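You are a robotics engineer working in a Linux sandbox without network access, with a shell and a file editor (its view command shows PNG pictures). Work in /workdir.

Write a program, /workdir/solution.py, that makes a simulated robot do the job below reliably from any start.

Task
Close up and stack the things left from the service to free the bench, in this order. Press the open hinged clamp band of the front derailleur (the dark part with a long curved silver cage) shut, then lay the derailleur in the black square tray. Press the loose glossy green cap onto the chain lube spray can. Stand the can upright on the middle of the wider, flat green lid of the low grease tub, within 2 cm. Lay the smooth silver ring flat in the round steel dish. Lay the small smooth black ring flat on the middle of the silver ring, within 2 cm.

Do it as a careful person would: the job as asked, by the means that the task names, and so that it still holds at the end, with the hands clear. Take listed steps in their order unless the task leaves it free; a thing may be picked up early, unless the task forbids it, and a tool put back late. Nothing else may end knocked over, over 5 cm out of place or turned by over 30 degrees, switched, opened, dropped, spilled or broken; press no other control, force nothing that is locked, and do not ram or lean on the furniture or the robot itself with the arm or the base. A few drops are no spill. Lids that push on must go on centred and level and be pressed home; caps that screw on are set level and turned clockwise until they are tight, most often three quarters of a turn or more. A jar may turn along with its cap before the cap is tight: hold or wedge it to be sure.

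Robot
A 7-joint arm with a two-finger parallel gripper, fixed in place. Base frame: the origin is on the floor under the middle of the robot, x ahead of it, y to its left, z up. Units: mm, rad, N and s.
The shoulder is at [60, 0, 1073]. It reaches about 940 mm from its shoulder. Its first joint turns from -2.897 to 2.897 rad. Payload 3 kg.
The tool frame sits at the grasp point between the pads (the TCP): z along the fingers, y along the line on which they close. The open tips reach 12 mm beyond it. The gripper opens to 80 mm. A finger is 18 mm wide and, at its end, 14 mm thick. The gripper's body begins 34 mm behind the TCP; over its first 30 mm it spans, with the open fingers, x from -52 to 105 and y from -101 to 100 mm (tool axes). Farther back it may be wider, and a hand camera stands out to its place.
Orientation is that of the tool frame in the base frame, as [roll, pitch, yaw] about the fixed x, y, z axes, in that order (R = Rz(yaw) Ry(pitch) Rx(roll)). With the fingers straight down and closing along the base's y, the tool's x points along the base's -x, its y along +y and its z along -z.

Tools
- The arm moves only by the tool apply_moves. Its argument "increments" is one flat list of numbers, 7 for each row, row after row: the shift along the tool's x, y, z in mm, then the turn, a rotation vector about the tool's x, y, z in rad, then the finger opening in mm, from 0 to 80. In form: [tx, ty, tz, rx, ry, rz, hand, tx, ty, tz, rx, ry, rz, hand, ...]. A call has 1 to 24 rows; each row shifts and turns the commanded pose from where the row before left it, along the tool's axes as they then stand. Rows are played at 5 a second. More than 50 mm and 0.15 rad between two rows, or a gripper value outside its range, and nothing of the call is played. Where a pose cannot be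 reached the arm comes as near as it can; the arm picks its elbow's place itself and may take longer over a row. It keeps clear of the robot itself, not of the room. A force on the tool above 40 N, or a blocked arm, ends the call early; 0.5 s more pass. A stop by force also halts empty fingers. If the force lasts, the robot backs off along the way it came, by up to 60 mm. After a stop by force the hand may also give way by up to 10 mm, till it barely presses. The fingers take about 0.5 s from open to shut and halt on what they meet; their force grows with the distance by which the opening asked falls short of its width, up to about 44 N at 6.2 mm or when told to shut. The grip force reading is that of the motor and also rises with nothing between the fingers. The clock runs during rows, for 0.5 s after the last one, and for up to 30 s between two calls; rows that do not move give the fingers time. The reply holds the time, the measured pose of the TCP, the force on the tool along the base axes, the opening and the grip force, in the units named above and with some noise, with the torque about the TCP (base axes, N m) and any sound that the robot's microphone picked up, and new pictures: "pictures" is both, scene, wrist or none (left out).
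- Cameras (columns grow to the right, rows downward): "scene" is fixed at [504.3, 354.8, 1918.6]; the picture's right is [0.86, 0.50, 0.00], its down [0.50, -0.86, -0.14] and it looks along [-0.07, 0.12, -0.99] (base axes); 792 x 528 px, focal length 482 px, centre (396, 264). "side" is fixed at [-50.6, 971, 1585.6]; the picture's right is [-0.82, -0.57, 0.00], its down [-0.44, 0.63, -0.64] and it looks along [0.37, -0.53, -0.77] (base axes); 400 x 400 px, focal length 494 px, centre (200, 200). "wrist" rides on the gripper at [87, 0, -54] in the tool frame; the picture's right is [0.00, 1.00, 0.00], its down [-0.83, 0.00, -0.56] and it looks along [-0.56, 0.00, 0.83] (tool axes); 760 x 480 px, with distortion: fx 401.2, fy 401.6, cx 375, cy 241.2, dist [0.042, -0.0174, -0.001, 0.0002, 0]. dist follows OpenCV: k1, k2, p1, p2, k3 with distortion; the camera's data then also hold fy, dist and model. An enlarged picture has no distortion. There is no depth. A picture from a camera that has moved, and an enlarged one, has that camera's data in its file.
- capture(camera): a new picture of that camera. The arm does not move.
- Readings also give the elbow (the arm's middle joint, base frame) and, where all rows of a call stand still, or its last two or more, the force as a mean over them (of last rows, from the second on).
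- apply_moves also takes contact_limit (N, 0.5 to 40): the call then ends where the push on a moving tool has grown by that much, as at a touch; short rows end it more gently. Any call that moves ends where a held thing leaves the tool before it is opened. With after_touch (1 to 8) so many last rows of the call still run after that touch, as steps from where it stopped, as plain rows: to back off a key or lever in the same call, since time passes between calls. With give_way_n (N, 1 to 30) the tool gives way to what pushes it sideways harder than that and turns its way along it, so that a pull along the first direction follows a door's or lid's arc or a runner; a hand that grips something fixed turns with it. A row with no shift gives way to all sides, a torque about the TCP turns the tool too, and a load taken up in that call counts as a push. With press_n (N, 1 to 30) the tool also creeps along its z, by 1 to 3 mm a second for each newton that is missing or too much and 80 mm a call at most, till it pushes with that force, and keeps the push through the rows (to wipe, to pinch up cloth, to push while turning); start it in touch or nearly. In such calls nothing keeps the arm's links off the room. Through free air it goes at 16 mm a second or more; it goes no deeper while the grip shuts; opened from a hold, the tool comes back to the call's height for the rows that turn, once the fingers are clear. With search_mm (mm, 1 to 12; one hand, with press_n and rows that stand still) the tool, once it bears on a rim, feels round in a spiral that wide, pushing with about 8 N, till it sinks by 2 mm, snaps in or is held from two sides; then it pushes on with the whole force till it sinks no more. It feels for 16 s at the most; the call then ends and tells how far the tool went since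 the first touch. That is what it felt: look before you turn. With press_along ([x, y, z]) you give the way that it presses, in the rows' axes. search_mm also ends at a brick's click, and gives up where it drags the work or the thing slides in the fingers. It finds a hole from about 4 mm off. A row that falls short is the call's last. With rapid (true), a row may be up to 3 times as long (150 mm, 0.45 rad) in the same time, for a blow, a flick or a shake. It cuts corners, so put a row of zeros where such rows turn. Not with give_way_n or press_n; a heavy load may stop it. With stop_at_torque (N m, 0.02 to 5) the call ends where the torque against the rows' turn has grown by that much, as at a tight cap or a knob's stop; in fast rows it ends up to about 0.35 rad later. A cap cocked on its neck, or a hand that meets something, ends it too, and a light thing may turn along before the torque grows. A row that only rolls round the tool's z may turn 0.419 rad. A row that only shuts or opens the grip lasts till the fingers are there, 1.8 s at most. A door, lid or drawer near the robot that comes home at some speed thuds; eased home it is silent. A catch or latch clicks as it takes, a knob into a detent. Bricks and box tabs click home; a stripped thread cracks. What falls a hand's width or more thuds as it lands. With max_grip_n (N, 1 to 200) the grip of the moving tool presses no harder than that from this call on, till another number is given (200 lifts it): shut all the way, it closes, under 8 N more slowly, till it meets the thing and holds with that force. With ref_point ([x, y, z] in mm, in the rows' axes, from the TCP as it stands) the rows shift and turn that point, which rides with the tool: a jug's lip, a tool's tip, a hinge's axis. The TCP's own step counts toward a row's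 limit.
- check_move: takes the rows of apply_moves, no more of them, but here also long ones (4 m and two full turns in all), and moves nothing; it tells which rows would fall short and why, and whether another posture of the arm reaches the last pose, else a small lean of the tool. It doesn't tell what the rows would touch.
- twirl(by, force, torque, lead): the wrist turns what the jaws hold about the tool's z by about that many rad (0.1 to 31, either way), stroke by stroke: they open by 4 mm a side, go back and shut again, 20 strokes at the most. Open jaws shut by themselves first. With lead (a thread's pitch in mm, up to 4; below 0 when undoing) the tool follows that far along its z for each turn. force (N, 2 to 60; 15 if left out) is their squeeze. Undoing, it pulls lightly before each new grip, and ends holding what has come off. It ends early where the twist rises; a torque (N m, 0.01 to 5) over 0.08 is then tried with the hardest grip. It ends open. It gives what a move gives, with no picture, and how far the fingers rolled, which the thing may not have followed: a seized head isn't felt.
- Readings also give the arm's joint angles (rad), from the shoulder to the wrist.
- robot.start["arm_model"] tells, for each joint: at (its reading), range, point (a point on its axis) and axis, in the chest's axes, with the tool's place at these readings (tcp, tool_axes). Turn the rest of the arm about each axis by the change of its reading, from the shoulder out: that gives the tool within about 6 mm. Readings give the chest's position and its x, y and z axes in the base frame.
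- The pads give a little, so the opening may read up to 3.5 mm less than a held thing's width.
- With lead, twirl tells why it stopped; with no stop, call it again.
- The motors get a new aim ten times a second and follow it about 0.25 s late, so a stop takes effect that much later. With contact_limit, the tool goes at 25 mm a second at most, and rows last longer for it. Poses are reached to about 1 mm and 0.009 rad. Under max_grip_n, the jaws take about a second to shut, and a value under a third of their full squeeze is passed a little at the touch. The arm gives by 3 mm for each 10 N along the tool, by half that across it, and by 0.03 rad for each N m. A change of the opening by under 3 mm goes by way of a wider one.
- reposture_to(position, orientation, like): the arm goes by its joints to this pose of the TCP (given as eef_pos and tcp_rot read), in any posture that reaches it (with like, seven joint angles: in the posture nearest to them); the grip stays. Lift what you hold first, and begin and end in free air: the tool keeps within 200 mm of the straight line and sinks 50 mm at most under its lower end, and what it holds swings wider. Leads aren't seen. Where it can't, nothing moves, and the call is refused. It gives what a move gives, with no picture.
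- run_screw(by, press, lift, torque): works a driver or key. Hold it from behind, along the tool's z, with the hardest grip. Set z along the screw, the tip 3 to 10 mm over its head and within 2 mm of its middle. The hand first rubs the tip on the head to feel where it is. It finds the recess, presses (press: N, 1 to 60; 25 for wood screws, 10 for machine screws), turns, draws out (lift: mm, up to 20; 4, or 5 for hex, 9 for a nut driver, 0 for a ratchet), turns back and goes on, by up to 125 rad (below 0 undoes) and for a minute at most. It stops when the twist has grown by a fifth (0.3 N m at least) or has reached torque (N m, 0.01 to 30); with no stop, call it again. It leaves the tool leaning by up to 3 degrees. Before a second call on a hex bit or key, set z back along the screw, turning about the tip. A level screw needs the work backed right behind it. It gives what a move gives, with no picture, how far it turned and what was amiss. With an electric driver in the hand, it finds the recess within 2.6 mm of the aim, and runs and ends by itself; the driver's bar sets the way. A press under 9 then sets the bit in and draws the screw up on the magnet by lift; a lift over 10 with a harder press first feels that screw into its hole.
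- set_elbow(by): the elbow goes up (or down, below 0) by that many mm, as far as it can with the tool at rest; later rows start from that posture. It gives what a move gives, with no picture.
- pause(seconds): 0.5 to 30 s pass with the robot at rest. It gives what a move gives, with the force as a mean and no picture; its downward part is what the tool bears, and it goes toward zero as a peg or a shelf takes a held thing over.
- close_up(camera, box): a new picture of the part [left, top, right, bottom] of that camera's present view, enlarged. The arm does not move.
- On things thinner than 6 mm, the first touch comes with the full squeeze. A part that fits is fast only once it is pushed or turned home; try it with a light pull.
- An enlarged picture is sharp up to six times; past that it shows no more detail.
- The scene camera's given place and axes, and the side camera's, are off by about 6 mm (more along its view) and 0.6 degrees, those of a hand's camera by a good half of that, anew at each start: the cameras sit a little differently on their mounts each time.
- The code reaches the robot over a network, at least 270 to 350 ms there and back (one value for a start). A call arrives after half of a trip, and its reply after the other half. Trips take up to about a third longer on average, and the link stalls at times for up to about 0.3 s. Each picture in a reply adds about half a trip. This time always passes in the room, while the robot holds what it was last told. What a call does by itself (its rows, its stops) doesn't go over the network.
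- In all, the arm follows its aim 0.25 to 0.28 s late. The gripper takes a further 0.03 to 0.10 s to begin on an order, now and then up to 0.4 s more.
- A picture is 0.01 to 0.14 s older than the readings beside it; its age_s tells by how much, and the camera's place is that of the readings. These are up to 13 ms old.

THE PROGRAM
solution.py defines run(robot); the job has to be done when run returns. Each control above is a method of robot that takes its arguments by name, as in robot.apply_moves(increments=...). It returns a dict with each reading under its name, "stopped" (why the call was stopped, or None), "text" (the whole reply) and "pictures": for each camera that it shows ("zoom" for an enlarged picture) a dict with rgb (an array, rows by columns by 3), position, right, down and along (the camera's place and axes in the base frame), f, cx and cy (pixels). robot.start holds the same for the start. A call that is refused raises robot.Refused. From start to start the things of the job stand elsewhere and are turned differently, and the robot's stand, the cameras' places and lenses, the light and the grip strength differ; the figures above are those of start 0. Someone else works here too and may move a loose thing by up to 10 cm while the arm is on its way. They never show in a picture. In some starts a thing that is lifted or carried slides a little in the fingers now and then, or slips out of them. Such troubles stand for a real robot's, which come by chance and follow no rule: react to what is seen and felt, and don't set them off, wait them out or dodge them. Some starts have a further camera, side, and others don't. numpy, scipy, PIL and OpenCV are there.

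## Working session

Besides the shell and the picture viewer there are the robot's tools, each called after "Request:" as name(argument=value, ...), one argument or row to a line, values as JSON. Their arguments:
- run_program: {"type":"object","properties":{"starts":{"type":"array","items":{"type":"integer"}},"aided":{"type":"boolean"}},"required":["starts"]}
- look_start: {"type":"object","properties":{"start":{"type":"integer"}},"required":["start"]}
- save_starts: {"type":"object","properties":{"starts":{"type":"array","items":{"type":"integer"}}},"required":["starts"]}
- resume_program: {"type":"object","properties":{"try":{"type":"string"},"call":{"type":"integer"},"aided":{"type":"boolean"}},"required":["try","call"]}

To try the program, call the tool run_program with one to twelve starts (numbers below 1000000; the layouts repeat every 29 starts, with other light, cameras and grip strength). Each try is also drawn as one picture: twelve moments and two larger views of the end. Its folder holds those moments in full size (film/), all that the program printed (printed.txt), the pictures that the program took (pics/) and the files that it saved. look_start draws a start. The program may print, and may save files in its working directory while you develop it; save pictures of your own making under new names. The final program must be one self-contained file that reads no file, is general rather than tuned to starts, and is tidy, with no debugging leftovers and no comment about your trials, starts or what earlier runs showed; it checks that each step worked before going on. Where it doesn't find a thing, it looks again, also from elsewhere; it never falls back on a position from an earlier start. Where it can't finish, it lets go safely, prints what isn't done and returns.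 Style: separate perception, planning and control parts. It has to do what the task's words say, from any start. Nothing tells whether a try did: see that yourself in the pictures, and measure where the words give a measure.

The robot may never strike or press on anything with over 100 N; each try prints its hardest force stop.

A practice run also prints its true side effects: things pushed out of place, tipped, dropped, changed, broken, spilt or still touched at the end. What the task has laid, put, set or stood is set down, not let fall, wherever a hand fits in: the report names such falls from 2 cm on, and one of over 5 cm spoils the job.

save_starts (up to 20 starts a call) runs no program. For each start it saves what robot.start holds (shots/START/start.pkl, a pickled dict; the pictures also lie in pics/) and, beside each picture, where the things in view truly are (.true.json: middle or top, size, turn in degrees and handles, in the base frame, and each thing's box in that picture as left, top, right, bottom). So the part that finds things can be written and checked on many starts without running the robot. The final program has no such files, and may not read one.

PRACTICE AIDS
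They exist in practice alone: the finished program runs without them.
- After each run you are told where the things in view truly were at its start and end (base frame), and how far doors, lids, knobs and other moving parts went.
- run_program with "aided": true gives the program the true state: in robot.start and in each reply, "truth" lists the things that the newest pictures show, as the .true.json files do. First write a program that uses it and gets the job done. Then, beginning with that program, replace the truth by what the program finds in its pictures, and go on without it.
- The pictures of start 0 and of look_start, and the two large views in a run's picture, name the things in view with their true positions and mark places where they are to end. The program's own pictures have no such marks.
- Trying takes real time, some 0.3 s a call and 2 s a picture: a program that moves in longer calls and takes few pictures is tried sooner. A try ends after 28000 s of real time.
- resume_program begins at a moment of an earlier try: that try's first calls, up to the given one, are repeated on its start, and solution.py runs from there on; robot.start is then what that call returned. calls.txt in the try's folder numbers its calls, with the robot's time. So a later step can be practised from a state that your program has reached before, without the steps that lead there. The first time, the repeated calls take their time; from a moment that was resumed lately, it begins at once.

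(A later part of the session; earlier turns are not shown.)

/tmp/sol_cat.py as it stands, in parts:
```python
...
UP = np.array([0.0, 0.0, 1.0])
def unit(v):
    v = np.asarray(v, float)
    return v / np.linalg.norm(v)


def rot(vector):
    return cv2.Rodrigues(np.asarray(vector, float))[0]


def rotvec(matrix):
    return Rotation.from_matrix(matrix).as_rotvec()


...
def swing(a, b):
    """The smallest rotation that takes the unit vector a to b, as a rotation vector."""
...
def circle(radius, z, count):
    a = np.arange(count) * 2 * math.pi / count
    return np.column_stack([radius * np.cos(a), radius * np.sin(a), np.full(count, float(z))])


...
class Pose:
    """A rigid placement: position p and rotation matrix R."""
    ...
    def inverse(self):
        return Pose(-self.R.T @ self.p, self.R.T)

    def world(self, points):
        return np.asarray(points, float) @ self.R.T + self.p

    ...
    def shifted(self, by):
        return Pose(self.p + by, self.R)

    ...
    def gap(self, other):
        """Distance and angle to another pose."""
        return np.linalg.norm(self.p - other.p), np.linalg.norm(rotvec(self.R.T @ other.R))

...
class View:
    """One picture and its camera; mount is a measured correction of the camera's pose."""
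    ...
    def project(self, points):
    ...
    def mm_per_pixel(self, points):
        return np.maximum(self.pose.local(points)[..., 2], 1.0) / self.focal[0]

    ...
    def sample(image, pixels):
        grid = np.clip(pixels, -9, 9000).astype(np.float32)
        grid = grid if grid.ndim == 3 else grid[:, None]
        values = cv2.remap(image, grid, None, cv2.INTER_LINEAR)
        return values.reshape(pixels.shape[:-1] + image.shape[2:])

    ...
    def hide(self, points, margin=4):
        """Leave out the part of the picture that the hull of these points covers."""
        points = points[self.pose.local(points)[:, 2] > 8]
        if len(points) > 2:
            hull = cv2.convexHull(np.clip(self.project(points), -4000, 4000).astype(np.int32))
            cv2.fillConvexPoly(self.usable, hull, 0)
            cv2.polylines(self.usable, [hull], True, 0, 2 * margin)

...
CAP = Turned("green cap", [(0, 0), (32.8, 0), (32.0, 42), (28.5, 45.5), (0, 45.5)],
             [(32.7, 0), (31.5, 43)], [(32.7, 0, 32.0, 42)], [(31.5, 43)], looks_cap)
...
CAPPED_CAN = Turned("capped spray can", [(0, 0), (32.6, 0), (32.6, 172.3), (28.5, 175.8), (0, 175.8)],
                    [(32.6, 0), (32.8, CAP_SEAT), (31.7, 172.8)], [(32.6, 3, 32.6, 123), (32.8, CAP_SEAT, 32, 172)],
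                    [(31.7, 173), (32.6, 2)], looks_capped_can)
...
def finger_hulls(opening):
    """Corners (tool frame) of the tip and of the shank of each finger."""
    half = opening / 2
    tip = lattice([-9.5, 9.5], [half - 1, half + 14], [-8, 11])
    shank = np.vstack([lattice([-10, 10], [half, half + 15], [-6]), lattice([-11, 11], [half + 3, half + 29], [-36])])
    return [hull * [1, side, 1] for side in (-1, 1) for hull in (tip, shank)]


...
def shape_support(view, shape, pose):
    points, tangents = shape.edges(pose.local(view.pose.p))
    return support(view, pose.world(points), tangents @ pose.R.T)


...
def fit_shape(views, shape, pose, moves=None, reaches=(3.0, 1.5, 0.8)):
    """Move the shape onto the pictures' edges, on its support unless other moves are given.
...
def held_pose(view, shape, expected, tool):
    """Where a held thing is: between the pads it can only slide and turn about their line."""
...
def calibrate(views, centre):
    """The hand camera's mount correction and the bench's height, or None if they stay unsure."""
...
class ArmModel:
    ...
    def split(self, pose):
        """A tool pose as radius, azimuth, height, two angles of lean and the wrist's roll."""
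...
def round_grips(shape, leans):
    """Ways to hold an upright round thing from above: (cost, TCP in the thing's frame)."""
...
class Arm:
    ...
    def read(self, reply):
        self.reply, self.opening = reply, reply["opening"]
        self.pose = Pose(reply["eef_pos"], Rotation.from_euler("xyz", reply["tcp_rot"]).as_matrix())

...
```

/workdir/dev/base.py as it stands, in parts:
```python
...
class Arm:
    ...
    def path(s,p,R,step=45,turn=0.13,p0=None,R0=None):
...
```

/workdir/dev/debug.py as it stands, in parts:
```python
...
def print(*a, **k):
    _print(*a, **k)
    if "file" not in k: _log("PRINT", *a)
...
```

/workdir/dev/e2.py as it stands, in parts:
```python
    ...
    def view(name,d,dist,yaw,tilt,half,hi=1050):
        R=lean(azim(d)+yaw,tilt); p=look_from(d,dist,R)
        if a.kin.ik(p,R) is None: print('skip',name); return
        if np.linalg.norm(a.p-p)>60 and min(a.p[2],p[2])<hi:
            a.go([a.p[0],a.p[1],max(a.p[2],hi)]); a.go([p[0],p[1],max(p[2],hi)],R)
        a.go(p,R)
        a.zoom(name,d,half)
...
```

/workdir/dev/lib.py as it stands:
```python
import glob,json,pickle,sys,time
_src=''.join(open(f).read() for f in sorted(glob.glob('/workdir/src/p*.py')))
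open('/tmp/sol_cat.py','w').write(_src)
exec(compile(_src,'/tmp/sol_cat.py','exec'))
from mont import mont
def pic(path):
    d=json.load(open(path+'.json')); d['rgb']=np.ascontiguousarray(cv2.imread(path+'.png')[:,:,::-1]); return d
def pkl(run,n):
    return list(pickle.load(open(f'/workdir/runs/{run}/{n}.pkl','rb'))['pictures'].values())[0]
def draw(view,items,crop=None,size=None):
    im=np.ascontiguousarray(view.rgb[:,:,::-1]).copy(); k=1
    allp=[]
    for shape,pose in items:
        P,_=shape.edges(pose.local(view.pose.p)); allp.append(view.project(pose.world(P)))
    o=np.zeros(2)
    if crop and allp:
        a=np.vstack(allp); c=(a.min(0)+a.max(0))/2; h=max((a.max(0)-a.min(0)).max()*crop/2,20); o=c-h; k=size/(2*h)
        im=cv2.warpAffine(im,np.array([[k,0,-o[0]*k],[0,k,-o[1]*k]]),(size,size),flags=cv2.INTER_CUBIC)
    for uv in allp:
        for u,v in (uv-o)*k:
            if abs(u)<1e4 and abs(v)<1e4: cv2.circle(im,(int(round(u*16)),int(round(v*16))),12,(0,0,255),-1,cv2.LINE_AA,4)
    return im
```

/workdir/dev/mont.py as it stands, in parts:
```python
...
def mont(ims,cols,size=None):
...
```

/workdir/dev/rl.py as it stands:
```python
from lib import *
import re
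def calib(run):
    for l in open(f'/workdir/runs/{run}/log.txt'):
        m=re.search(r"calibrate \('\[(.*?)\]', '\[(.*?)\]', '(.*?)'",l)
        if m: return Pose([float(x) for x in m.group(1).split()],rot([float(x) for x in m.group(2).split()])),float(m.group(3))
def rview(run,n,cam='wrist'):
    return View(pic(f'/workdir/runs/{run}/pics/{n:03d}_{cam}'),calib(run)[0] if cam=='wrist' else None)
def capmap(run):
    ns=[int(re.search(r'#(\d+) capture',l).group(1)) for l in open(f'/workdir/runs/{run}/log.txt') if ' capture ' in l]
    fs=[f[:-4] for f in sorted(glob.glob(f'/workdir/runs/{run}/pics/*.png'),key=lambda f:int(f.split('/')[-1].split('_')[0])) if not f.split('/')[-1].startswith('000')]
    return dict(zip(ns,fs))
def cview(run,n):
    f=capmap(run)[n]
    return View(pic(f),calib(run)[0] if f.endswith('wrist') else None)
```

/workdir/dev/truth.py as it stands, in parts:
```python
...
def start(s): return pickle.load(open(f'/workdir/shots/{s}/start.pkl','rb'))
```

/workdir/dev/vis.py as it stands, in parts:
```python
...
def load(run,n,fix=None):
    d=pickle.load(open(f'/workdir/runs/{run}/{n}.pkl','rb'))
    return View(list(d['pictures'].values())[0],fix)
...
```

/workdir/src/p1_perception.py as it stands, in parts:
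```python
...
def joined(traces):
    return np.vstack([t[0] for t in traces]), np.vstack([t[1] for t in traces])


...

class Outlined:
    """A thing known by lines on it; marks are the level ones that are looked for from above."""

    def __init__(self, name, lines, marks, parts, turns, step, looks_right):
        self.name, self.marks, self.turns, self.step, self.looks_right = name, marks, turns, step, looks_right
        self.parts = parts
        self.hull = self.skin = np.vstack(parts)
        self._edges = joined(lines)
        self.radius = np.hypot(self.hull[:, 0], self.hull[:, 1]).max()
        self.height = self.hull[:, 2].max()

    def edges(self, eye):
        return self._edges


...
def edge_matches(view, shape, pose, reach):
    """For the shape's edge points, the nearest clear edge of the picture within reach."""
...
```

View /workdir/view/m1.png

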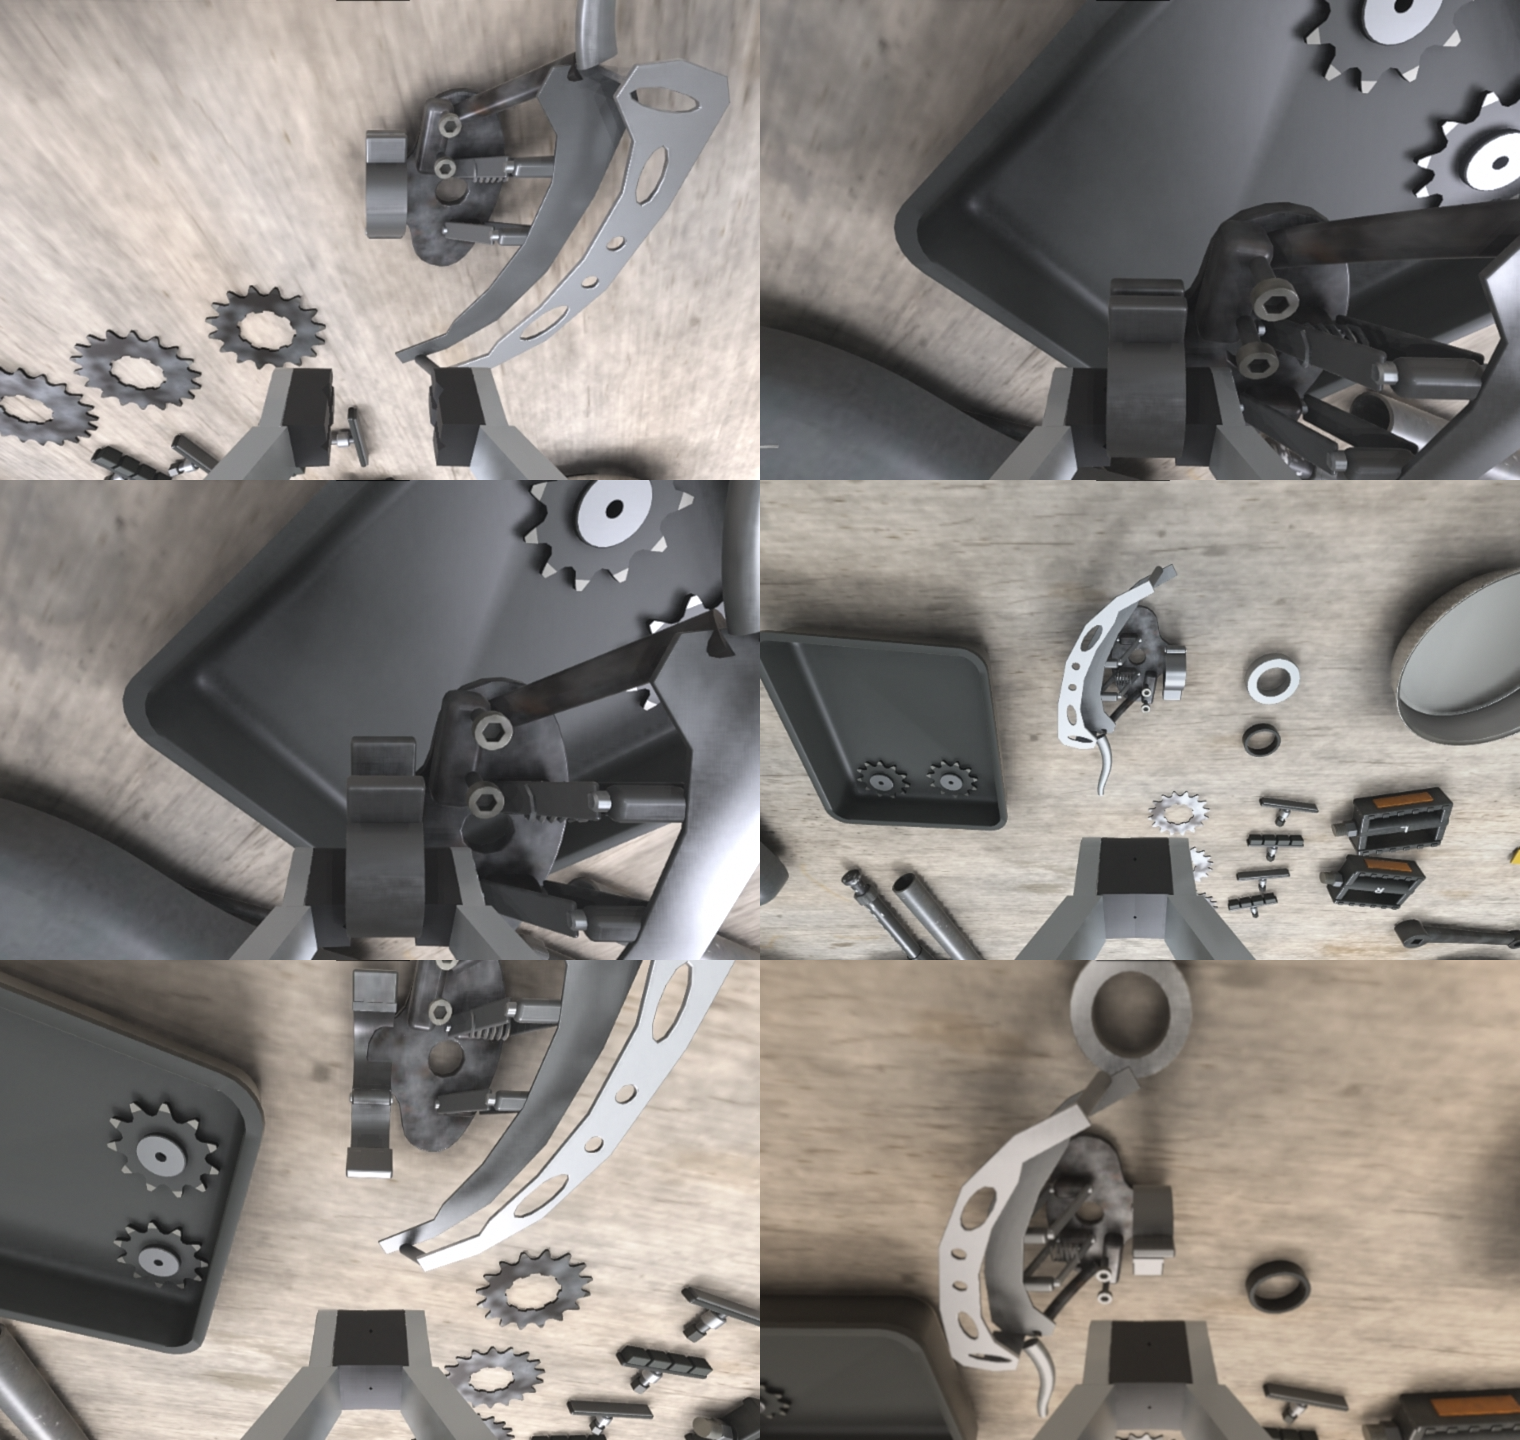

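```bash
cd /workdir && cat > dev/recal.py <<'E'
from rl import *
import os
for run in sys.argv[1:]:
    cm=capmap(run); ns=[n for n in cm if cm[n].endswith('wrist')][:7]
    m=re.search(r'leads derailleur \[(\S+) (\S+)\]',open(f'/workdir/runs/{run}/log.txt').read())
    vs=[View(pic(cm[n])) for n in ns]
    for v in vs: v.usable[365:]=0
    r=calibrate(vs,np.array([float(m.group(1)),float(m.group(2)),760.]))
    print(run,r[0].p.round(1),rotvec(r[0].R).round(4),round(r[1],2))
    json.dump([list(r[0].p),list(rotvec(r[0].R)),r[1]],open(f'/workdir/runs/{run}/cal.json','w'))
E
python - <<'E'
s=open('/workdir/dev/rl.py').read()
s=s.replace("def calib(run):\n","def calib(run):\n    import os\n    if os.path.exists(f'/workdir/runs/{run}/cal.json'):\n        p,r,z=json.load(open(f'/workdir/runs/{run}/cal.json')); return Pose(p,rot(r)),z\n")
open('/workdir/dev/rl.py','w').write(s)
E
cd dev && python recal.py 010_start0 011_start1 011_start2 011_start3 011_start4 011_start5 011_start6; cd ..; for r in 010_start0 011_start2 011_start3 011_start4; do echo $r; grep -B1 -E "held|seen green" runs/$r/log.txt | grep -v "^--" | grep -v truth -i| awk '{printf "%s ", $0} /held|seen/{print ""}' | sed 's/  */ /g' | cut -c1-150; done
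```

```text
010_start0 [-4.7  4.1 -2.5] [ 0.0027 -0.0005  0.0036] 759.51
011_start1 [-0.5  0.3 -2.4] [ 0.0031  0.003  -0.0021] 758.59
011_start2 [2.2 2.2 2.7] [0.0012 0.0006 0.0019] 759.33
011_start3 [-2.5 -2.6 -6. ] [0.0025 0.0041 0.0031] 759.83
011_start4 [-2.5 -1.1  4.5] [ 0.0072  0.0027 -0.0039] 759.78
011_start5 [ 1.1  1.9 -3.2] [-0.0036 -0.0032 -0.0007] 759.44
011_start6 [-3.2  2.6  4.4] [ 0.0049 -0.0002 -0.0011] 759.72
010_start0
 100 held derailleur shift [-0.3 -0.0 2.1] turn 0.007 match 0.36 -> 0.64 
 108 held derailleur shift [0.0 0.0 0.0] turn 0.000 match 0.65 -> 0.65 
 117 held derailleur shift [0.0 0.0 0.0] turn 0.000 match 0.67 -> 0.67 
 145 seen spray can [310.7 670.4 759.6] yaw 0 tilt 0 match 0.89 share 1.00 err [-1.3 0.4] 
 146 seen green cap [155.1 636.9 759.6] yaw 0 tilt 0 match 0.94 share 1.00 err [-0.9 0.9] 
 156 seen green cap [155.7 637.8 759.6] yaw 0 tilt 0 match 0.89 share 1.00 err [-0.3 1.8] 
 171 held green cap shift [2.1 -0.0 -0.5] turn 0.013 match 0.68 -> 0.88 
 225 held capped spray can shift [0.0 0.0 0.0] turn 0.000 match 0.63 -> 0.63 
 265 #134 capture wrist 266 held silver ring shift [2.5 -0.0 -0.1] turn 0.022 match 0.29 -> 0.79 
 297 #158 capture wrist 297 held black ring shift [2.4 0.0 0.2] turn 0.034 match 0.49 -> 0.89 
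011_start2
 158 held derailleur shift [-3.0 0.0 1.6] turn 0.047 match 0.35 -> 0.54 
 198 #65 capture wrist 200 seen green cap [707.6 -83.7 759.4] yaw 0 tilt 0 match 0.97 share 1.00 err [0.6 1.3] 
 219 #68 capture wrist 222 seen green cap [707.8 -82.6 759.4] yaw 0 tilt 0 match 0.98 share 0.69 err [0.8 2.4] 
 243 #76 capture wrist 244 held green cap shift [0.0 0.0 0.0] turn 0.000 match 0.98 -> 0.98 
 309 #112 capture wrist 310 held capped spray can shift [-7.4 -0.0 4.3] turn 0.010 match 0.61 -> 0.87 
 354 #144 capture wrist 354 held silver ring shift [-1.7 0.0 0.6] turn 0.023 match 0.53 -> 0.61 
 402 #173 capture wrist 402 held black ring shift [0.0 0.0 0.0] turn 0.000 match 0.79 -> 0.79 
011_start3
 155 held derailleur shift [-2.3 0.0 3.8] turn 0.012 match 0.30 -> 0.67 
 168 held derailleur shift [0.0 0.0 0.9] turn 0.001 match 0.55 -> 0.65 
 189 held derailleur shift [-5.3 0.0 4.4] turn 0.138 match 0.31 -> 0.56 
 207 held derailleur shift [-0.5 -0.0 1.5] turn 0.145 match 0.50 -> 0.77 
 226 held derailleur shift [0.0 0.0 0.0] turn 0.000 match 0.74 -> 0.74 
 270 #84 capture wrist 272 seen green cap [560.2 441.8 759.5] yaw 0 tilt 0 match 0.98 share 1.00 err [0.2 1.8] 
 284 #88 capture wrist 288 seen green cap [560.8 441.1 759.5] yaw 0 tilt 0 match 0.64 share 1.00 err [0.8 1.1] 
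 299 #96 capture wrist 299 held green cap shift [-7.4 -0.0 11.6] turn 0.050 match 0.62 -> 0.73 
 303 #98 capture wrist 304 held green cap shift [0.0 0.0 0.0] turn 0.000 match 0.77 -> 0.77 
 343 #122 capture wrist 346 seen green cap [566.6 440.2 759.5] yaw 0 tilt 0 match 0.95 share 1.00 err [0.6 2.2] 
 354 #126 capture wrist 356 seen green cap [566.5 438.9 759.5] yaw 0 tilt 0 match 0.65 share 1.00 err [0.5 0.9] 
 373 #134 capture wrist 373 held green cap shift [-6.2 -0.0 10.7] turn 0.061 match 0.63 -> 0.74 
 380 #138 capture wrist 380 held green cap shift [0.0 0.0 0.0] turn 0.000 match 0.75 -> 0.75 
 387 #141 capture wrist 387 held green cap shift [0.0 0.0 0.0] turn 0.000 match 0.76 -> 0.76 
 434 #165 capture wrist 435 seen green cap [571.8 438.3 759.5] yaw 0 tilt 0 match 0.97 share 1.00 err [0.8 2.3] 
 443 #169 capture wrist 444 seen green cap [572.1 437.1 759.5] yaw 0 tilt 0 match 0.66 share 1.00 err [1.1 1.1] 
 458 #178 capture wrist 458 held green cap shift [-7.3 -0.0 11.6] turn 0.049 match 0.60 -> 0.71 
 464 #182 capture wrist 464 held green cap shift [0.0 0.0 0.0] turn 0.000 match 0.75 -> 0.75 
 509 #209 capture wrist 510 seen green cap [577.2 438.2 759.5] yaw 0 tilt 0 match 0.95 share 1.00 err [0.2 2.2] 
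 520 #213 capture wrist 520 seen green cap [577.3 437.2 759.5] yaw 0 tilt 0 match 0.67 share 1.00 err [0.3 1.2] 
 538 #222 capture wrist 538 held green cap shift [-6.3 0.0 11.1] turn 0.056 match 0.55 -> 0.72 
 543 #226 capture wrist 544 held green cap shift [0.0 0.0 0.0] turn 0.000 match 0.76 -> 0.76 
 562 #237 apply 16 t586 [580.3 435.8 988.4] F [-0.5 0.1 0.8] op 0.2 q [0.6 0.4 0.2 1.8 -0.5 0.8 -1.8] STOP stopped in row 16: the held thing left the 
 579 #249 capture wrist 579 NOT seen green cap 
 616 NOT seen green cap 
 620 NOT seen green cap 
 624 #270 capture wrist 624 NOT seen green cap 
 628 #273 capture wrist 629 NOT seen green cap 
 632 #276 capture wrist 633 NOT seen green cap 
 637 #279 capture wrist 639 NOT seen green cap 
 646 NOT seen green cap 
 650 #286 capture wrist 651 NOT seen green cap 
 657 #290 capture wrist 657 NOT seen green cap 
 663 #294 capture wrist 665 NOT seen green cap 
 673 #298 capture wrist 673 NOT seen green cap 
 686 #304 capture wrist 687 NOT seen green cap 
 691 #307 capture wrist 693 NOT seen green cap 
 704 #312 capture wrist 704 NOT seen green cap 
 708 #316 capture wrist 708 NOT seen green cap 
 720 #322 capture wrist 721 NOT seen green cap 
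 725 #325 capture wrist 727 NOT seen green cap 
 732 #328 capture wrist 732 NOT seen green cap 
011_start4
 176 held derailleur shift [-0.4 0.0 -2.7] turn 0.073 match 0.46 -> 0.64 
 225 #68 capture wrist 228 seen green cap [84.0 637.3 759.7] yaw 0 tilt 0 match 0.96 share 1.00 err [-1.0 1.3] 
 248 #73 capture wrist 251 seen green cap [83.2 637.4 759.7] yaw 0 tilt 0 match 0.95 share 1.00 err [-1.8 1.4] 
 263 #81 capture wrist 264 held green cap shift [7.2 -0.0 -21.5] turn 0.221 match 0.75 -> 0.92 
 270 #84 capture wrist 271 held green cap shift [1.9 -0.0 2.1] turn 0.061 match 0.76 -> 0.87 
 309 #108 capture wrist 311 seen green cap [81.8 638.0 759.7] yaw 0 tilt 0 match 0.97 share 1.00 err [-1.2 1.0] 
 322 #112 capture wrist 323 seen green cap [80.5 638.1 759.7] yaw 0 tilt 0 match 0.95 share 1.00 err [-2.5 1.1] 
 336 #121 capture wrist 337 held green cap shift [0.9 -0.0 2.4] turn 0.024 match 0.75 -> 0.88 
 403 #157 capture wrist 403 held capped spray can shift [0.0 0.0 0.0] turn 0.000 match 0.86 -> 0.86 
 452 #191 capture wrist 452 held silver ring shift [0.0 0.0 0.0] turn 0.000 match 0.64 -> 0.64 
 490 #217 capture wrist 490 held black ring shift [0.0 0.0 0.0] turn 0.000 match 0.77 -> 0.77 
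```

```bash
cd /workdir && cat > dev/t14.py <<'E'
from rl import *
from scipy.spatial import ConvexHull
def outline(view,seed):
    rgb=view.rgb.astype(np.float32)+3
    g=cv2.GaussianBlur((rgb[...,1]-rgb[...,0])/(rgb[...,1]+rgb[...,0]),(0,0),0.7)
    m=(g>0.07).astype(np.uint8); n,lab=cv2.connectedComponents(m); m=(lab==lab[int(seed[1]),int(seed[0])]).astype(np.uint8)
    c=max(cv2.findContours(m,cv2.RETR_EXTERNAL,cv2.CHAIN_APPROX_NONE)[0],key=len)[:,0].astype(float)
    t=np.roll(c,-4,0)-np.roll(c,4,0); t/=np.linalg.norm(t,axis=1,keepdims=True); nrm=t[:,::-1]*[1,-1]
    off=np.linspace(-3,3,25); sp=c[:,None]+nrm[:,None]*off[None,:,None]
    gx,gy=(view.sample(s,sp) for s in view.slopes)
    st=np.linalg.norm(gx*nrm[:,None,:1]+gy*nrm[:,None,1:],axis=2)
    p=c+nrm*off[st.argmax(1)][:,None]
    ok=(p[:,1]<470)&(p[:,1]>6)&(p[:,0]>6)&(p[:,0]<752)
    return p[ok][::3]
def prof(r0,r1,f,h):
    a=np.linspace(0,math.pi/2,9)
    return [(r0,0)]+[(r1-f+f*math.cos(t),h-f+f*math.sin(t)) for t in a]
def resid(view,pose,P,pts):
    uv=view.project(pose.world(np.vstack([circle(r,z,120) for r,z in P])))
    eq=ConvexHull(uv).equations
    return (pts@eq[:,:2].T+eq[:,2]).max(1)*view.mm_per_pixel(pose.world([0,0,30]))
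if __name__=='__main__':
    D=[]
    for run,n,xy in [('011_start2',68,(707.8,-82.6)),('011_start3',88,(560.8,441.1)),('011_start3',126,(566.5,438.9)),('011_start4',73,(83.2,637.4)),('011_start4',112,(80.5,638.1)),('011_start3',84,(560.2,441.8)),('011_start2',65,(707.6,-83.7))]:
        v=cview(run,n); p=np.array([*xy,calib(run)[1]]); D.append((v,p,outline(v,v.project(p+[0,0,45]))))
    def f(x): return np.concatenate([resid(v,Pose(p+[*x[4+2*k:6+2*k],0]),prof(*x[:4]),pts) for k,(v,p,pts) in enumerate(D)])
    r=least_squares(f,[33,32,4,45.5]+[0]*2*len(D),loss='cauchy',f_scale=0.15,diff_step=None,x_scale=1.0)
    print(r.x.round(2)); e=f(r.x); k=0
    for v,p,pts in D:
        print(len(pts),np.percentile(e[k:k+len(pts)],[5,25,50,75,95]).round(2)); k+=len(pts)
E
cd dev && python t14.py
```

```text
[ 2.965e+01  3.158e+01  8.790e+00  4.940e+01 -2.700e-01 -9.300e-01
  3.800e-01 -1.100e-01  5.400e-01 -5.000e-02  1.570e+00 -5.000e-02
  1.510e+00  1.000e-02  6.000e-01 -2.190e+00 -6.400e-01 -1.300e-01]
173 [-1.13 -0.22 -0.08  0.07  0.26]
169 [-2.04 -0.09  0.01  0.1   0.33]
168 [-2.1  -0.06  0.03  0.15  0.57]
180 [-2.1  -0.16 -0.05  0.05  0.18]
176 [-1.94 -0.16 -0.07  0.05  0.17]
78 [-4.94 -0.    0.33  1.14  1.8 ]
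80 [-4.88 -0.35  0.12  0.97  2.3 ]
```

```bash
cd /workdir && cat > dev/t15.py <<'E'
from t14 import *
ims=[]
for run,n,xy in [('011_start2',68,(707.8,-82.6)),('011_start3',88,(560.8,441.1)),('011_start4',73,(83.2,637.4)),('011_start3',84,(560.2,441.8))]:
    v=cview(run,n); p=np.array([*xy,calib(run)[1]])
    pose=fit_shape([v],CAP,Pose(p)); print(pose.p,shape_support(v,CAP,pose))
    ims.append(draw(v,[(CAP,pose)],1.2,700))
cv2.imwrite('/workdir/view/m1.png',mont(ims,2))
E
cd dev && python t15.py
```

```text
[707.48393189 -83.63583425 759.3298149 ] (0.9452408519647708, 0.6911764705882353)
[560.80977495 441.17221767 759.82970376] (0.9076475817347166, 1.0)
[ 84.59614943 637.18877321 759.7844322 ] (0.9097126147616645, 1.0)
[560.55253151 441.02059732 759.82970376] (0.9815879051627732, 1.0)
```

View /workdir/view/m1.png

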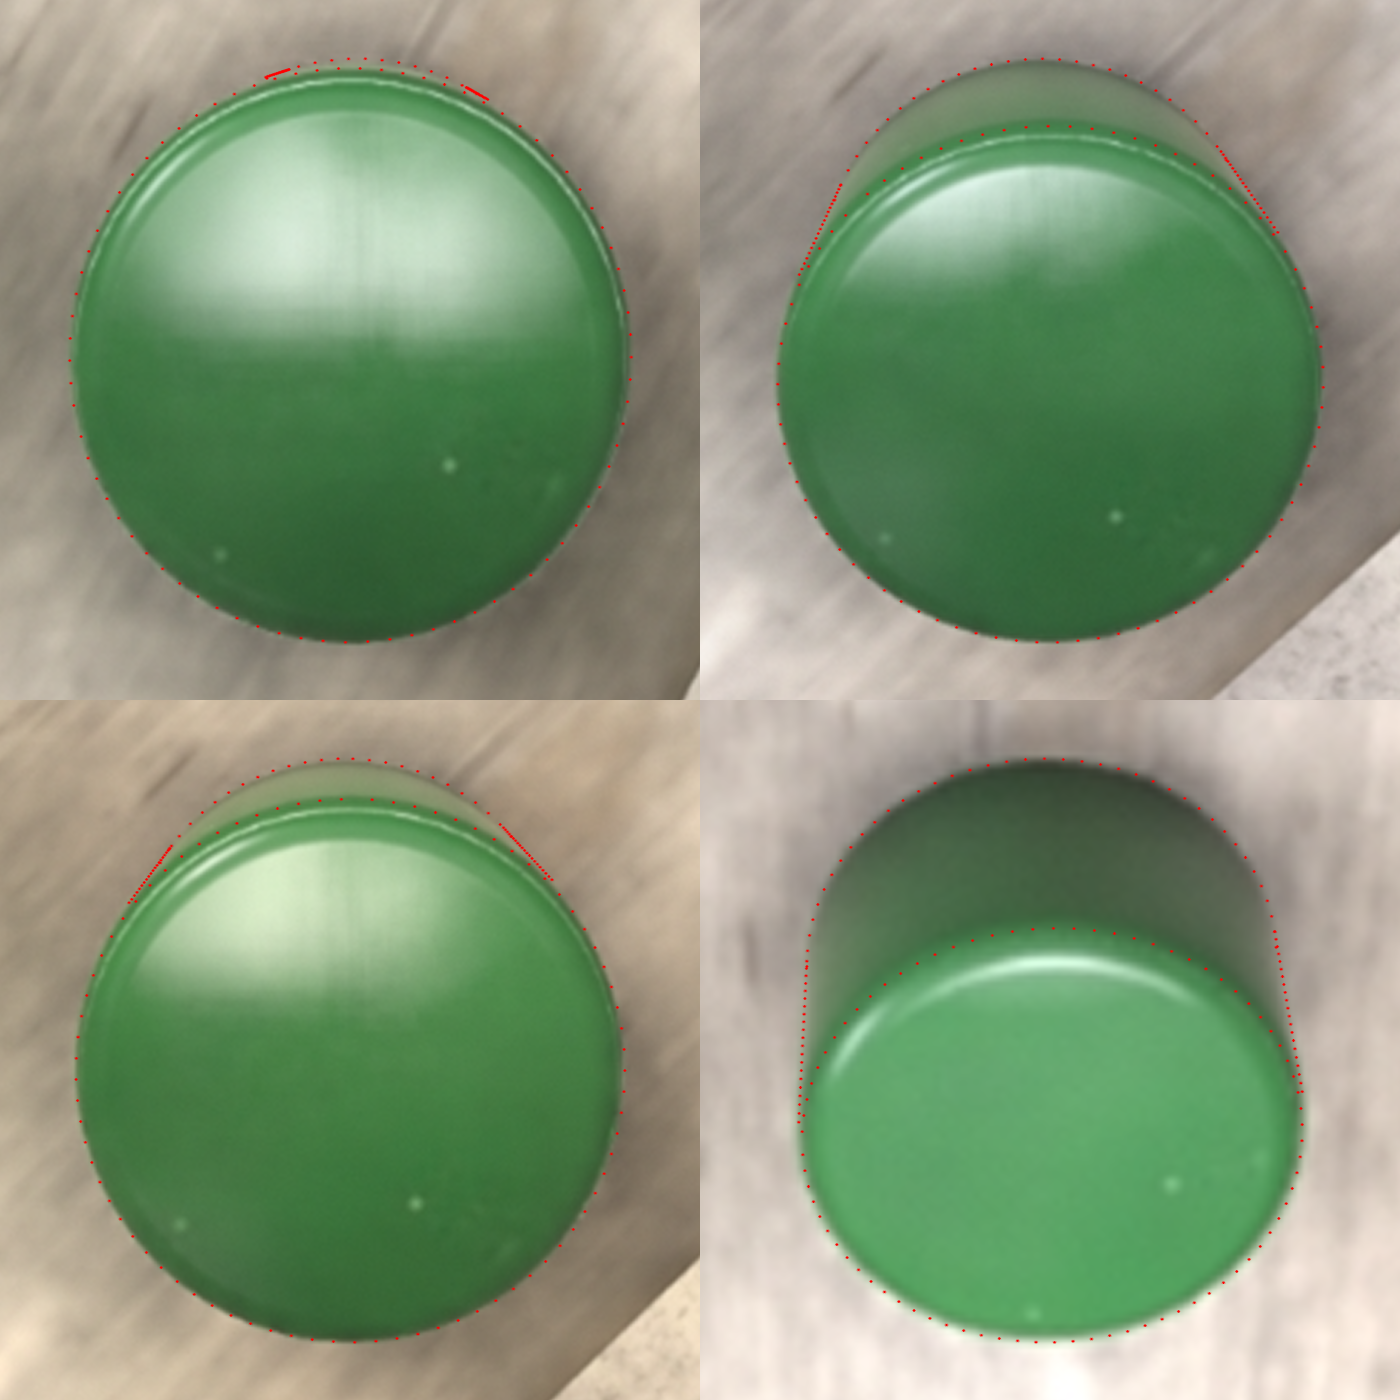

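```bash
cd /workdir && cat > dev/t16.py <<'E'
from rl import *
def cam_in_tool(run):
    s=int(run.split('start')[1]); st=pickle.load(open(f'/workdir/shots/{s}/start.pkl','rb'))
    return Pose(st['eef_pos'],Rotation.from_euler('xyz',st['tcp_rot']).as_matrix()).inverse()@View(st['pictures']['wrist']).given
def held_case(run,n,shape,lean,opening=65.5):
    v=cview(run,n); tool=v.given@cam_in_tool(run).inverse()
    for h in finger_hulls(opening): v.hide(tool.world(h))
    return v,tool,tool@round_grips(shape,[lean])[0][1].inverse()
if __name__=='__main__':
  ims=[]
  print(list(capmap('010_start0')))
  for run,n,shape,lean in [('011_start3',96,CAP,0.42),('011_start4',81,CAP,0.54),('011_start2',76,CAP,0.66),('011_start2',112,CAPPED_CAN,0.66),('011_start4',157,CAPPED_CAN,0.54),('011_start3',134,CAP,0.42)]:
    v,tool,e=held_case(run,n,shape,lean); print(math.degrees(e.tilt))
    h=held_pose(v,shape,e,tool); print(run,n,((h.p-e.p)@tool.R).round(1),round(h.gap(e)[1],3),shape_support(v,shape,e),shape_support(v,shape,h))
    im=draw(v,[(shape,e)]); ims.append(cv2.resize(im[200:,170:590],None,fx=1.8,fy=1.8,interpolation=cv2.INTER_CUBIC))
  cv2.imwrite('/workdir/view/m1.png',mont(ims,2))
E
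cd dev && python t16.py
```

```text
[4, 7, 11, 14, 17, 27, 30, 33, 36, 45, 49, 52, 63, 66, 71, 81, 92, 96, 99, 102, 111, 119, 122, 126, 134, 142, 146, 150, 158, 165]
0.20983463976626424
011_start3 96 [0. 0. 0.] 0.0 (0.7915637412322274, 0.5263157894736842) (0.7915637412322274, 0.5263157894736842)
0.3410812157904428
011_start4 81 [  6.8   0.  -19.6] 0.212 (0.6969614808766372, 0.6040268456375839) (0.9220332350327863, 0.3146067415730337)
0.08778465355046226
011_start2 76 [0. 0. 0.] 0.0 (0.9351263455024486, 0.3088235294117647) (0.9351263455024486, 0.3088235294117647)
0.34915111547106803
011_start2 112 [0. 0. 0.] 0.0 (0.911646644028677, 0.38095238095238093) (0.911646644028677, 0.38095238095238093)
0.3431664674694922
011_start4 157 [0. 0. 0.] 0.0 (0.7568910187368683, 0.7094594594594594) (0.7568910187368683, 0.7094594594594594)
0.37616572062502857
011_start3 134 [0. 0. 0.] 0.0 (0.7326904196560792, 0.5263157894736842) (0.7326904196560792, 0.5263157894736842)
```

View /workdir/view/m1.png

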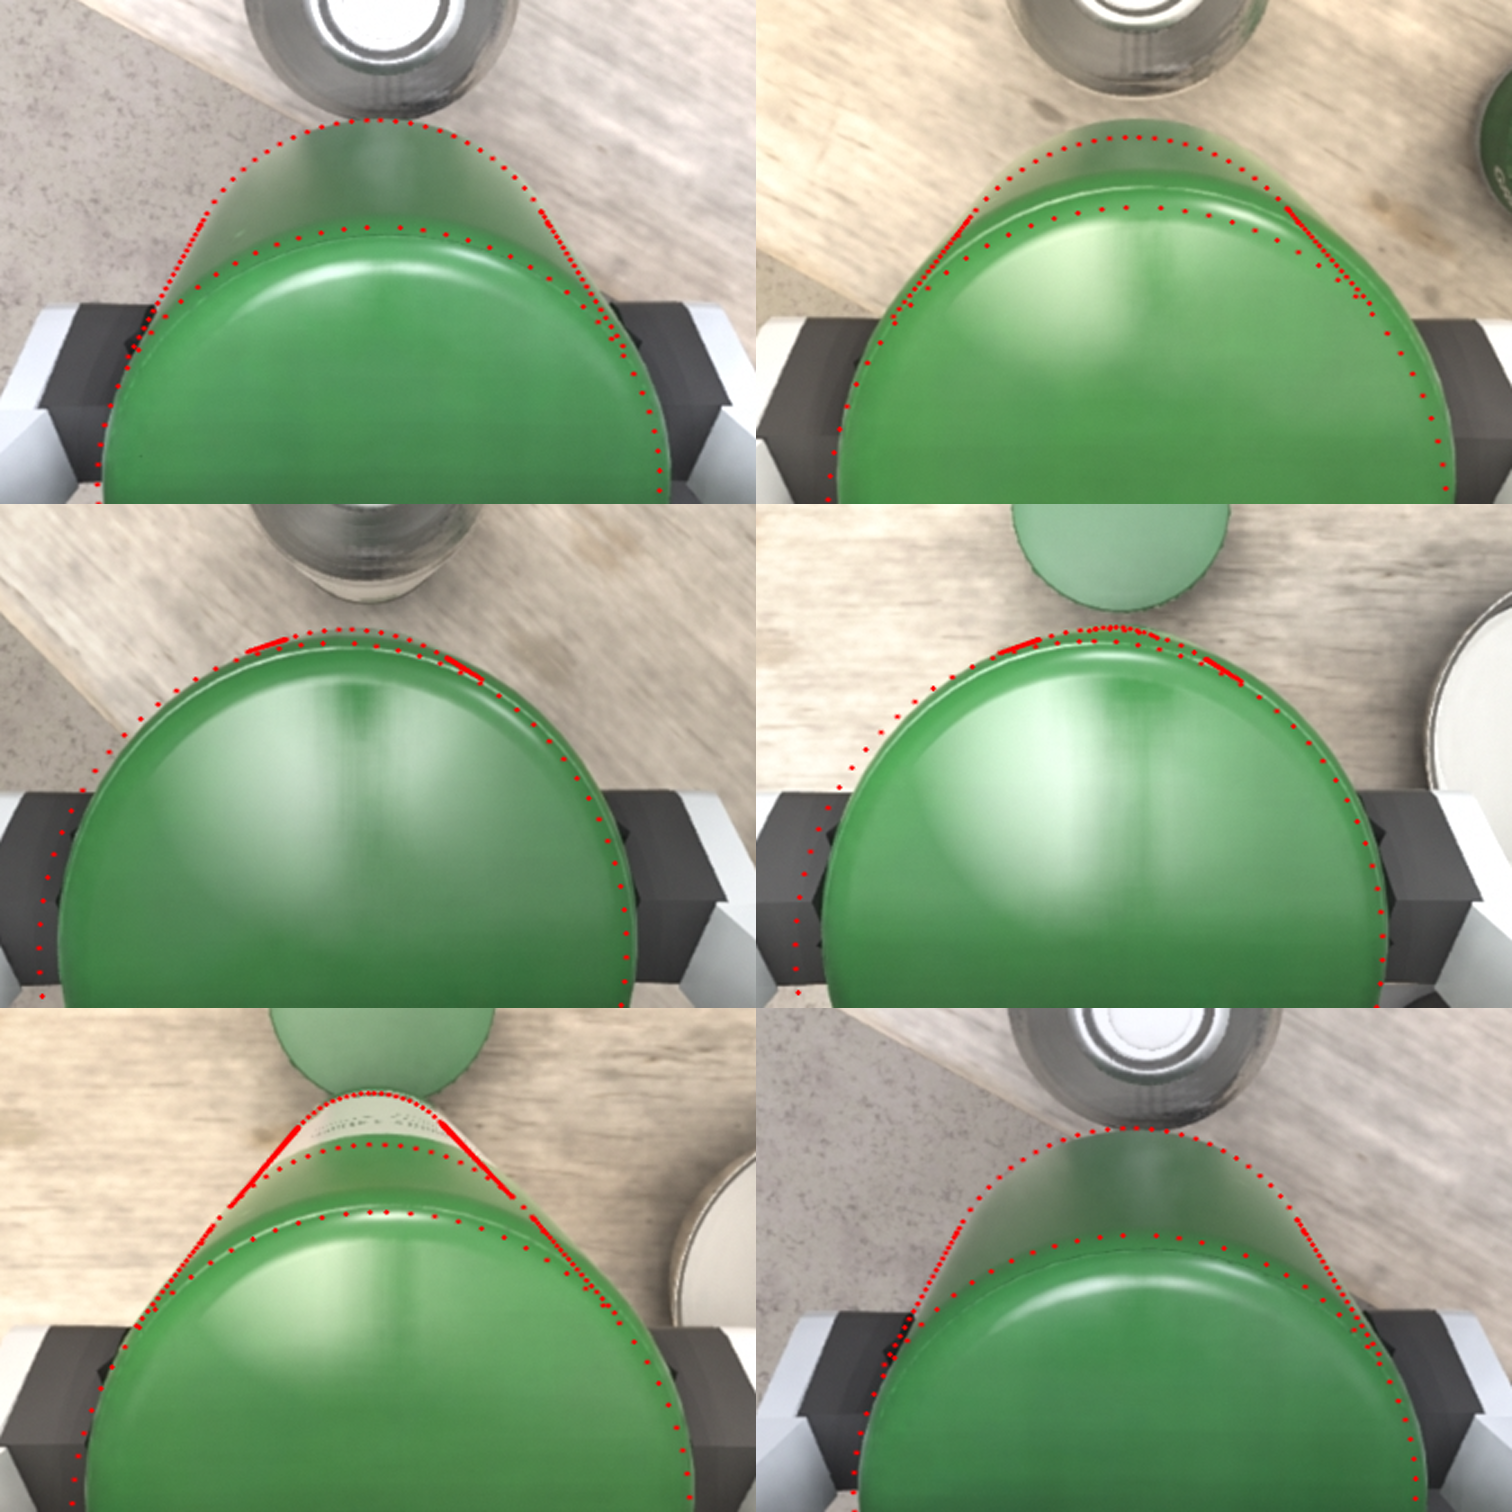

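```bash
cd /workdir && python - <<'E'
s=open('src/p1_perception.py').read()
s=s.replace('''class Outlined:
''','''class Rounded(Turned):
    """A convex, glossy round thing: its highlights wander, so only its outline and rims count."""

    def __init__(self, name, section, rims, marks, looks_right):
        super().__init__(name, section, rims, [], marks, looks_right)
        self._surface = np.vstack([circle(r, z, 90) for r, z in section if r > 0])

    def edges(self, eye):
        middle = UP * self.height / 2
        rays = (self._surface - eye) @ rot(swing(UP, unit(middle - eye)))
        flat = rays[:, :2] / rays[:, 2:] * np.linalg.norm(middle - eye)
        order = cv2.convexHull(flat.astype(np.float32), returnPoints=False)[:, 0]
        order = np.append(order, order[0])
        ends = np.append(0, np.cumsum(np.linalg.norm(np.diff(flat[order], axis=0), axis=1)))
        along = np.arange(0.5, ends[-1] - 0.5, 1.5)
        before, after = (np.column_stack([np.interp(along + k, ends, c) for c in self._surface[order].T])
                         for k in (-0.5, 0.5))
        outline = (before + after) / 2, (after - before) / np.linalg.norm(after - before, axis=1, keepdims=True)
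        return joined([outline, super().edges(eye)]) if self.rims else outline


class Outlined:
''')
open('src/p1_perception.py','w').write(s)
E
cat > dev/t17.py <<'E'
from t16 import *
def prof(r0,r1,f,h):
    return [(0,0),(r0,0)]+[(r1-f+f*math.cos(t),h-f+f*math.sin(t)) for t in np.linspace(0,math.pi/2,7)]+[(0,h)]
def mk(P): return Rounded('c',prof(*P),[],[(31.5,43)],looks_cap)
D=[]
for run,n,xy in [('011_start2',68,(707.8,-82.6)),('011_start3',88,(560.8,441.1)),('011_start3',126,(566.5,438.9)),('011_start4',73,(83.2,637.4)),('011_start4',112,(80.5,638.1)),('011_start3',84,(560.2,441.8)),('011_start2',65,(707.6,-83.7))]:
    v=cview(run,n); D.append((v,Pose([*xy,calib(run)[1]]),np.eye(6)[:2]))
for run,n,lean in [('011_start3',96,0.42),('011_start4',81,0.54),('011_start2',76,0.66),('011_start3',134,0.42),('011_start4',121,0.54),('010_start0',81,0.0)]:
    v,tool,e=held_case(run,n,CAP,lean); print(run,round(math.degrees(e.tilt),1))
    if e.tilt<0.03: D.append((v,e,np.eye(6)[:3]))
def cost(P,show=False):
    sh=mk(P); out=[]
    for v,p,mv in D:
        q=fit_shape([v],sh,p,mv); _,pts,px,nr=edge_matches(v,sh,q,0.8)
        e=((v.project(q.world(pts))-px)*nr).sum(1); out.append(np.mean(np.log1p((e/0.15)**2)))
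        if show: print((q.p-p.p).round(2),np.percentile(e,[10,50,90]).round(2),np.round(shape_support(v,sh,q),2))
    return np.mean(out)
from scipy.optimize import minimize
r=minimize(cost,[32.8,32.3,4,45.5],method='Nelder-Mead',options=dict(initial_simplex=np.array([32.8,32.3,4,45.5])+np.vstack([np.zeros(4),np.diag([.4,.4,1.5,.5])]),maxfev=90))
print(r.x,r.fun); cost(r.x,True)
E
cd dev && time python t17.py
```

```text
011_start3 0.2
011_start4 0.3
011_start2 0.1
011_start3 0.4
011_start4 0.8
010_start0 0.1
[ 34.11589455  37.88414626 -26.60779962  48.28312613] 0.43185736334863783
[-0.46 -0.19  0.  ] [-0.06  0.    0.06] [0.07 0.71]
[-0.1  -0.33  0.  ] [-0.09  0.    0.1 ] [0.09 0.8 ]
[ 0.62 -0.94  0.  ] [-0.07  0.    0.12] [0.1  0.81]
[-0.49  0.47  0.  ] [-0.05  0.    0.09] [0.06 0.71]
[ 0.8 -0.4  0. ] [-0.14  0.    0.07] [0.08 0.72]
[-0.29 -1.    0.  ] [-0.13  0.    0.18] [0.1 1. ]
[-1.31 -0.42  0.  ] [-0.15  0.    0.05] [0.1 1. ]
[-0.36 -0.64  0.64] [-0.2   0.    0.29] [0.2  0.59]
[-0.21 -0.06 -0.62] [-0.22  0.    0.25] [0.2  0.57]
[-1.18 -0.34  1.4 ] [-0.26  0.    0.26] [0.24 0.55]
[-0.71 -0.49  0.56] [-0.24  0.    0.29] [0.22 0.59]
[-0.51 -0.34 -0.08] [-0.17  0.    0.24] [0.17 0.55]
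[ 0.4   0.97 -0.66] [-0.21  0.    0.3 ] [0.44 0.47]
real	0m40.872s
user	0m40.746s
sys	0m0.320s
```

```bash
cd /workdir && python - <<'E'
s=open('dev/t17.py').read()
s=s[:s.index('def cost')]+'''
from scipy.spatial import ConvexHull
P0=np.array([32.8,32.4,4,45.5]); 
for it in range(2):
    sh=mk(P0); M=[]
    for v,p,mv in D:
        q=fit_shape([v],sh,p,mv); _,pts,px,nr=edge_matches(v,sh,q,1.0)
        w=np.linalg.norm(nr,axis=1)/v.mm_per_pixel(q.world(pts)); M.append((v,q,mv,px[w>0.7]))
        print((q.p-p.p).round(2),np.round(shape_support(v,sh,q),2),end='; ')
    def f(x):
        out=[]; S=np.vstack([circle(r,z,120) for r,z in prof(*x[:4]) if r>0])
        for k,(v,q,mv,px) in enumerate(M):
            d=x[4+3*k:7+3*k]*mv[:,:3].sum(0)
            eq=ConvexHull(v.project(q.shifted(d).world(S))).equations
            out.append((px@eq[:,:2].T+eq[:,2]).max(1)*v.mm_per_pixel(q.world([0,0,30])))
        return out
    r=least_squares(lambda x:np.concatenate(f(x)+[0.01*x[4:]]),np.append(P0,np.zeros(3*len(M))),loss='cauchy',f_scale=0.15)
    P0=r.x[:4]; print(); print(P0.round(2)); print(r.x[4:].round(2).reshape(-1,3).tolist())
    print([np.percentile(e,[10,90]).round(2).tolist() for e in f(r.x)])
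'''
open('dev/t17.py','w').write(s)
E
cd dev && time python t17.py
```

```text
011_start3 0.2
011_start4 0.3
011_start2 0.1
011_start3 0.4
011_start4 0.8
010_start0 0.1
[ 0.39 -1.74  0.  ] [0.68 0.99]; [-0.13 -0.76  0.  ] [0.8 1. ]; [-0.02 -0.67  0.  ] [0.79 1.  ]; [1.65 0.91 0.  ] [0.68 1.  ]; [1.7  0.96 0.  ] [0.69 1.  ]; [ 0.39 -0.54  0.  ] [0.99 1.  ]; [ 0.38 -0.09  0.  ] [0.98 1.  ]; [-0.24 -1.   -3.25] [0.84 0.4 ]; [ 1.6   2.12 -3.24] [0.88 0.39]; [-0.36 -1.49 -1.84] [0.98 0.32]; [-0.74 -1.26 -3.38] [0.82 0.4 ]; [ 1.42  1.34 -3.81] [0.89 0.39]; [-1.24  0.08 -0.23] [0.95 0.41]; 
[32.33 31.77  6.65 47.41]
[[-0.56, 0.7, 0.0], [0.35, 0.67, -0.0], [0.38, 0.67, 0.0], [-0.11, -0.81, -0.0], [-0.21, -0.79, 0.0], [-0.03, -0.66, -0.0], [-0.61, -0.18, 0.0], [0.83, 0.51, 2.16], [0.18, 0.77, 3.33], [0.79, -0.04, 1.34], [0.87, 0.54, 2.27], [0.17, 0.86, 3.37], [-1.03, -0.65, 1.17]]
[[-0.24, 0.23], [-0.09, 0.32], [-0.1, 0.53], [-0.17, 0.15], [-0.15, 0.16], [-0.42, 0.22], [-0.38, 0.19], [-0.44, 0.22], [-0.52, 0.1], [-0.43, 0.04], [-0.29, 0.17], [-0.39, 0.13], [-0.14, 0.11]]
[-0.28 -0.98  0.  ] [0.98 0.97]; [ 0.28 -0.06  0.  ] [0.94 1.  ]; [0.42 0.05 0.  ] [0.94 1.  ]; [ 1.56 -0.07  0.  ] [0.93 1.  ]; [1.51 0.03 0.  ] [0.93 1.  ]; [ 0.37 -1.36  0.  ] [0.99 1.  ]; [-0.31 -0.24  0.  ] [0.99 1.  ]; [ 0.61 -0.45 -0.97] [0.82 0.39]; [-0.62  1.03  1.99] [0.6  0.36]; [ 0.16 -1.54  1.12] [0.98 0.3 ]; [ 0.18 -0.71 -0.9 ] [0.84 0.39]; [ 1.51  2.2  -0.86] [0.88 0.39]; [-2.21 -0.53  0.82] [0.95 0.41]; 
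[32.21 31.65  7.82 48.52]
[[-0.01, 0.02, -0.0], [0.06, -0.03, 0.0], [0.07, -0.03, -0.0], [0.04, 0.0, 0.0], [0.04, 0.01, 0.0], [0.03, -0.14, -0.0], [-0.11, -0.01, -0.0], [0.23, 0.13, 0.63], [0.04, 0.23, 0.29], [0.38, -0.0, -1.16], [0.21, 0.13, 0.5], [0.07, 0.18, 0.69], [-0.25, -0.17, 0.29]]
[[-0.39, 0.23], [-0.08, 0.2], [-0.1, 0.22], [-0.18, 0.14], [-0.17, 0.14], [-0.53, 0.23], [-0.45, 0.24], [-0.45, 0.14], [-0.49, 0.23], [-0.43, 0.07], [-0.37, 0.13], [-0.39, 0.15], [-0.24, 0.07]]
real	0m14.110s
user	0m16.556s
sys	0m0.328s
```

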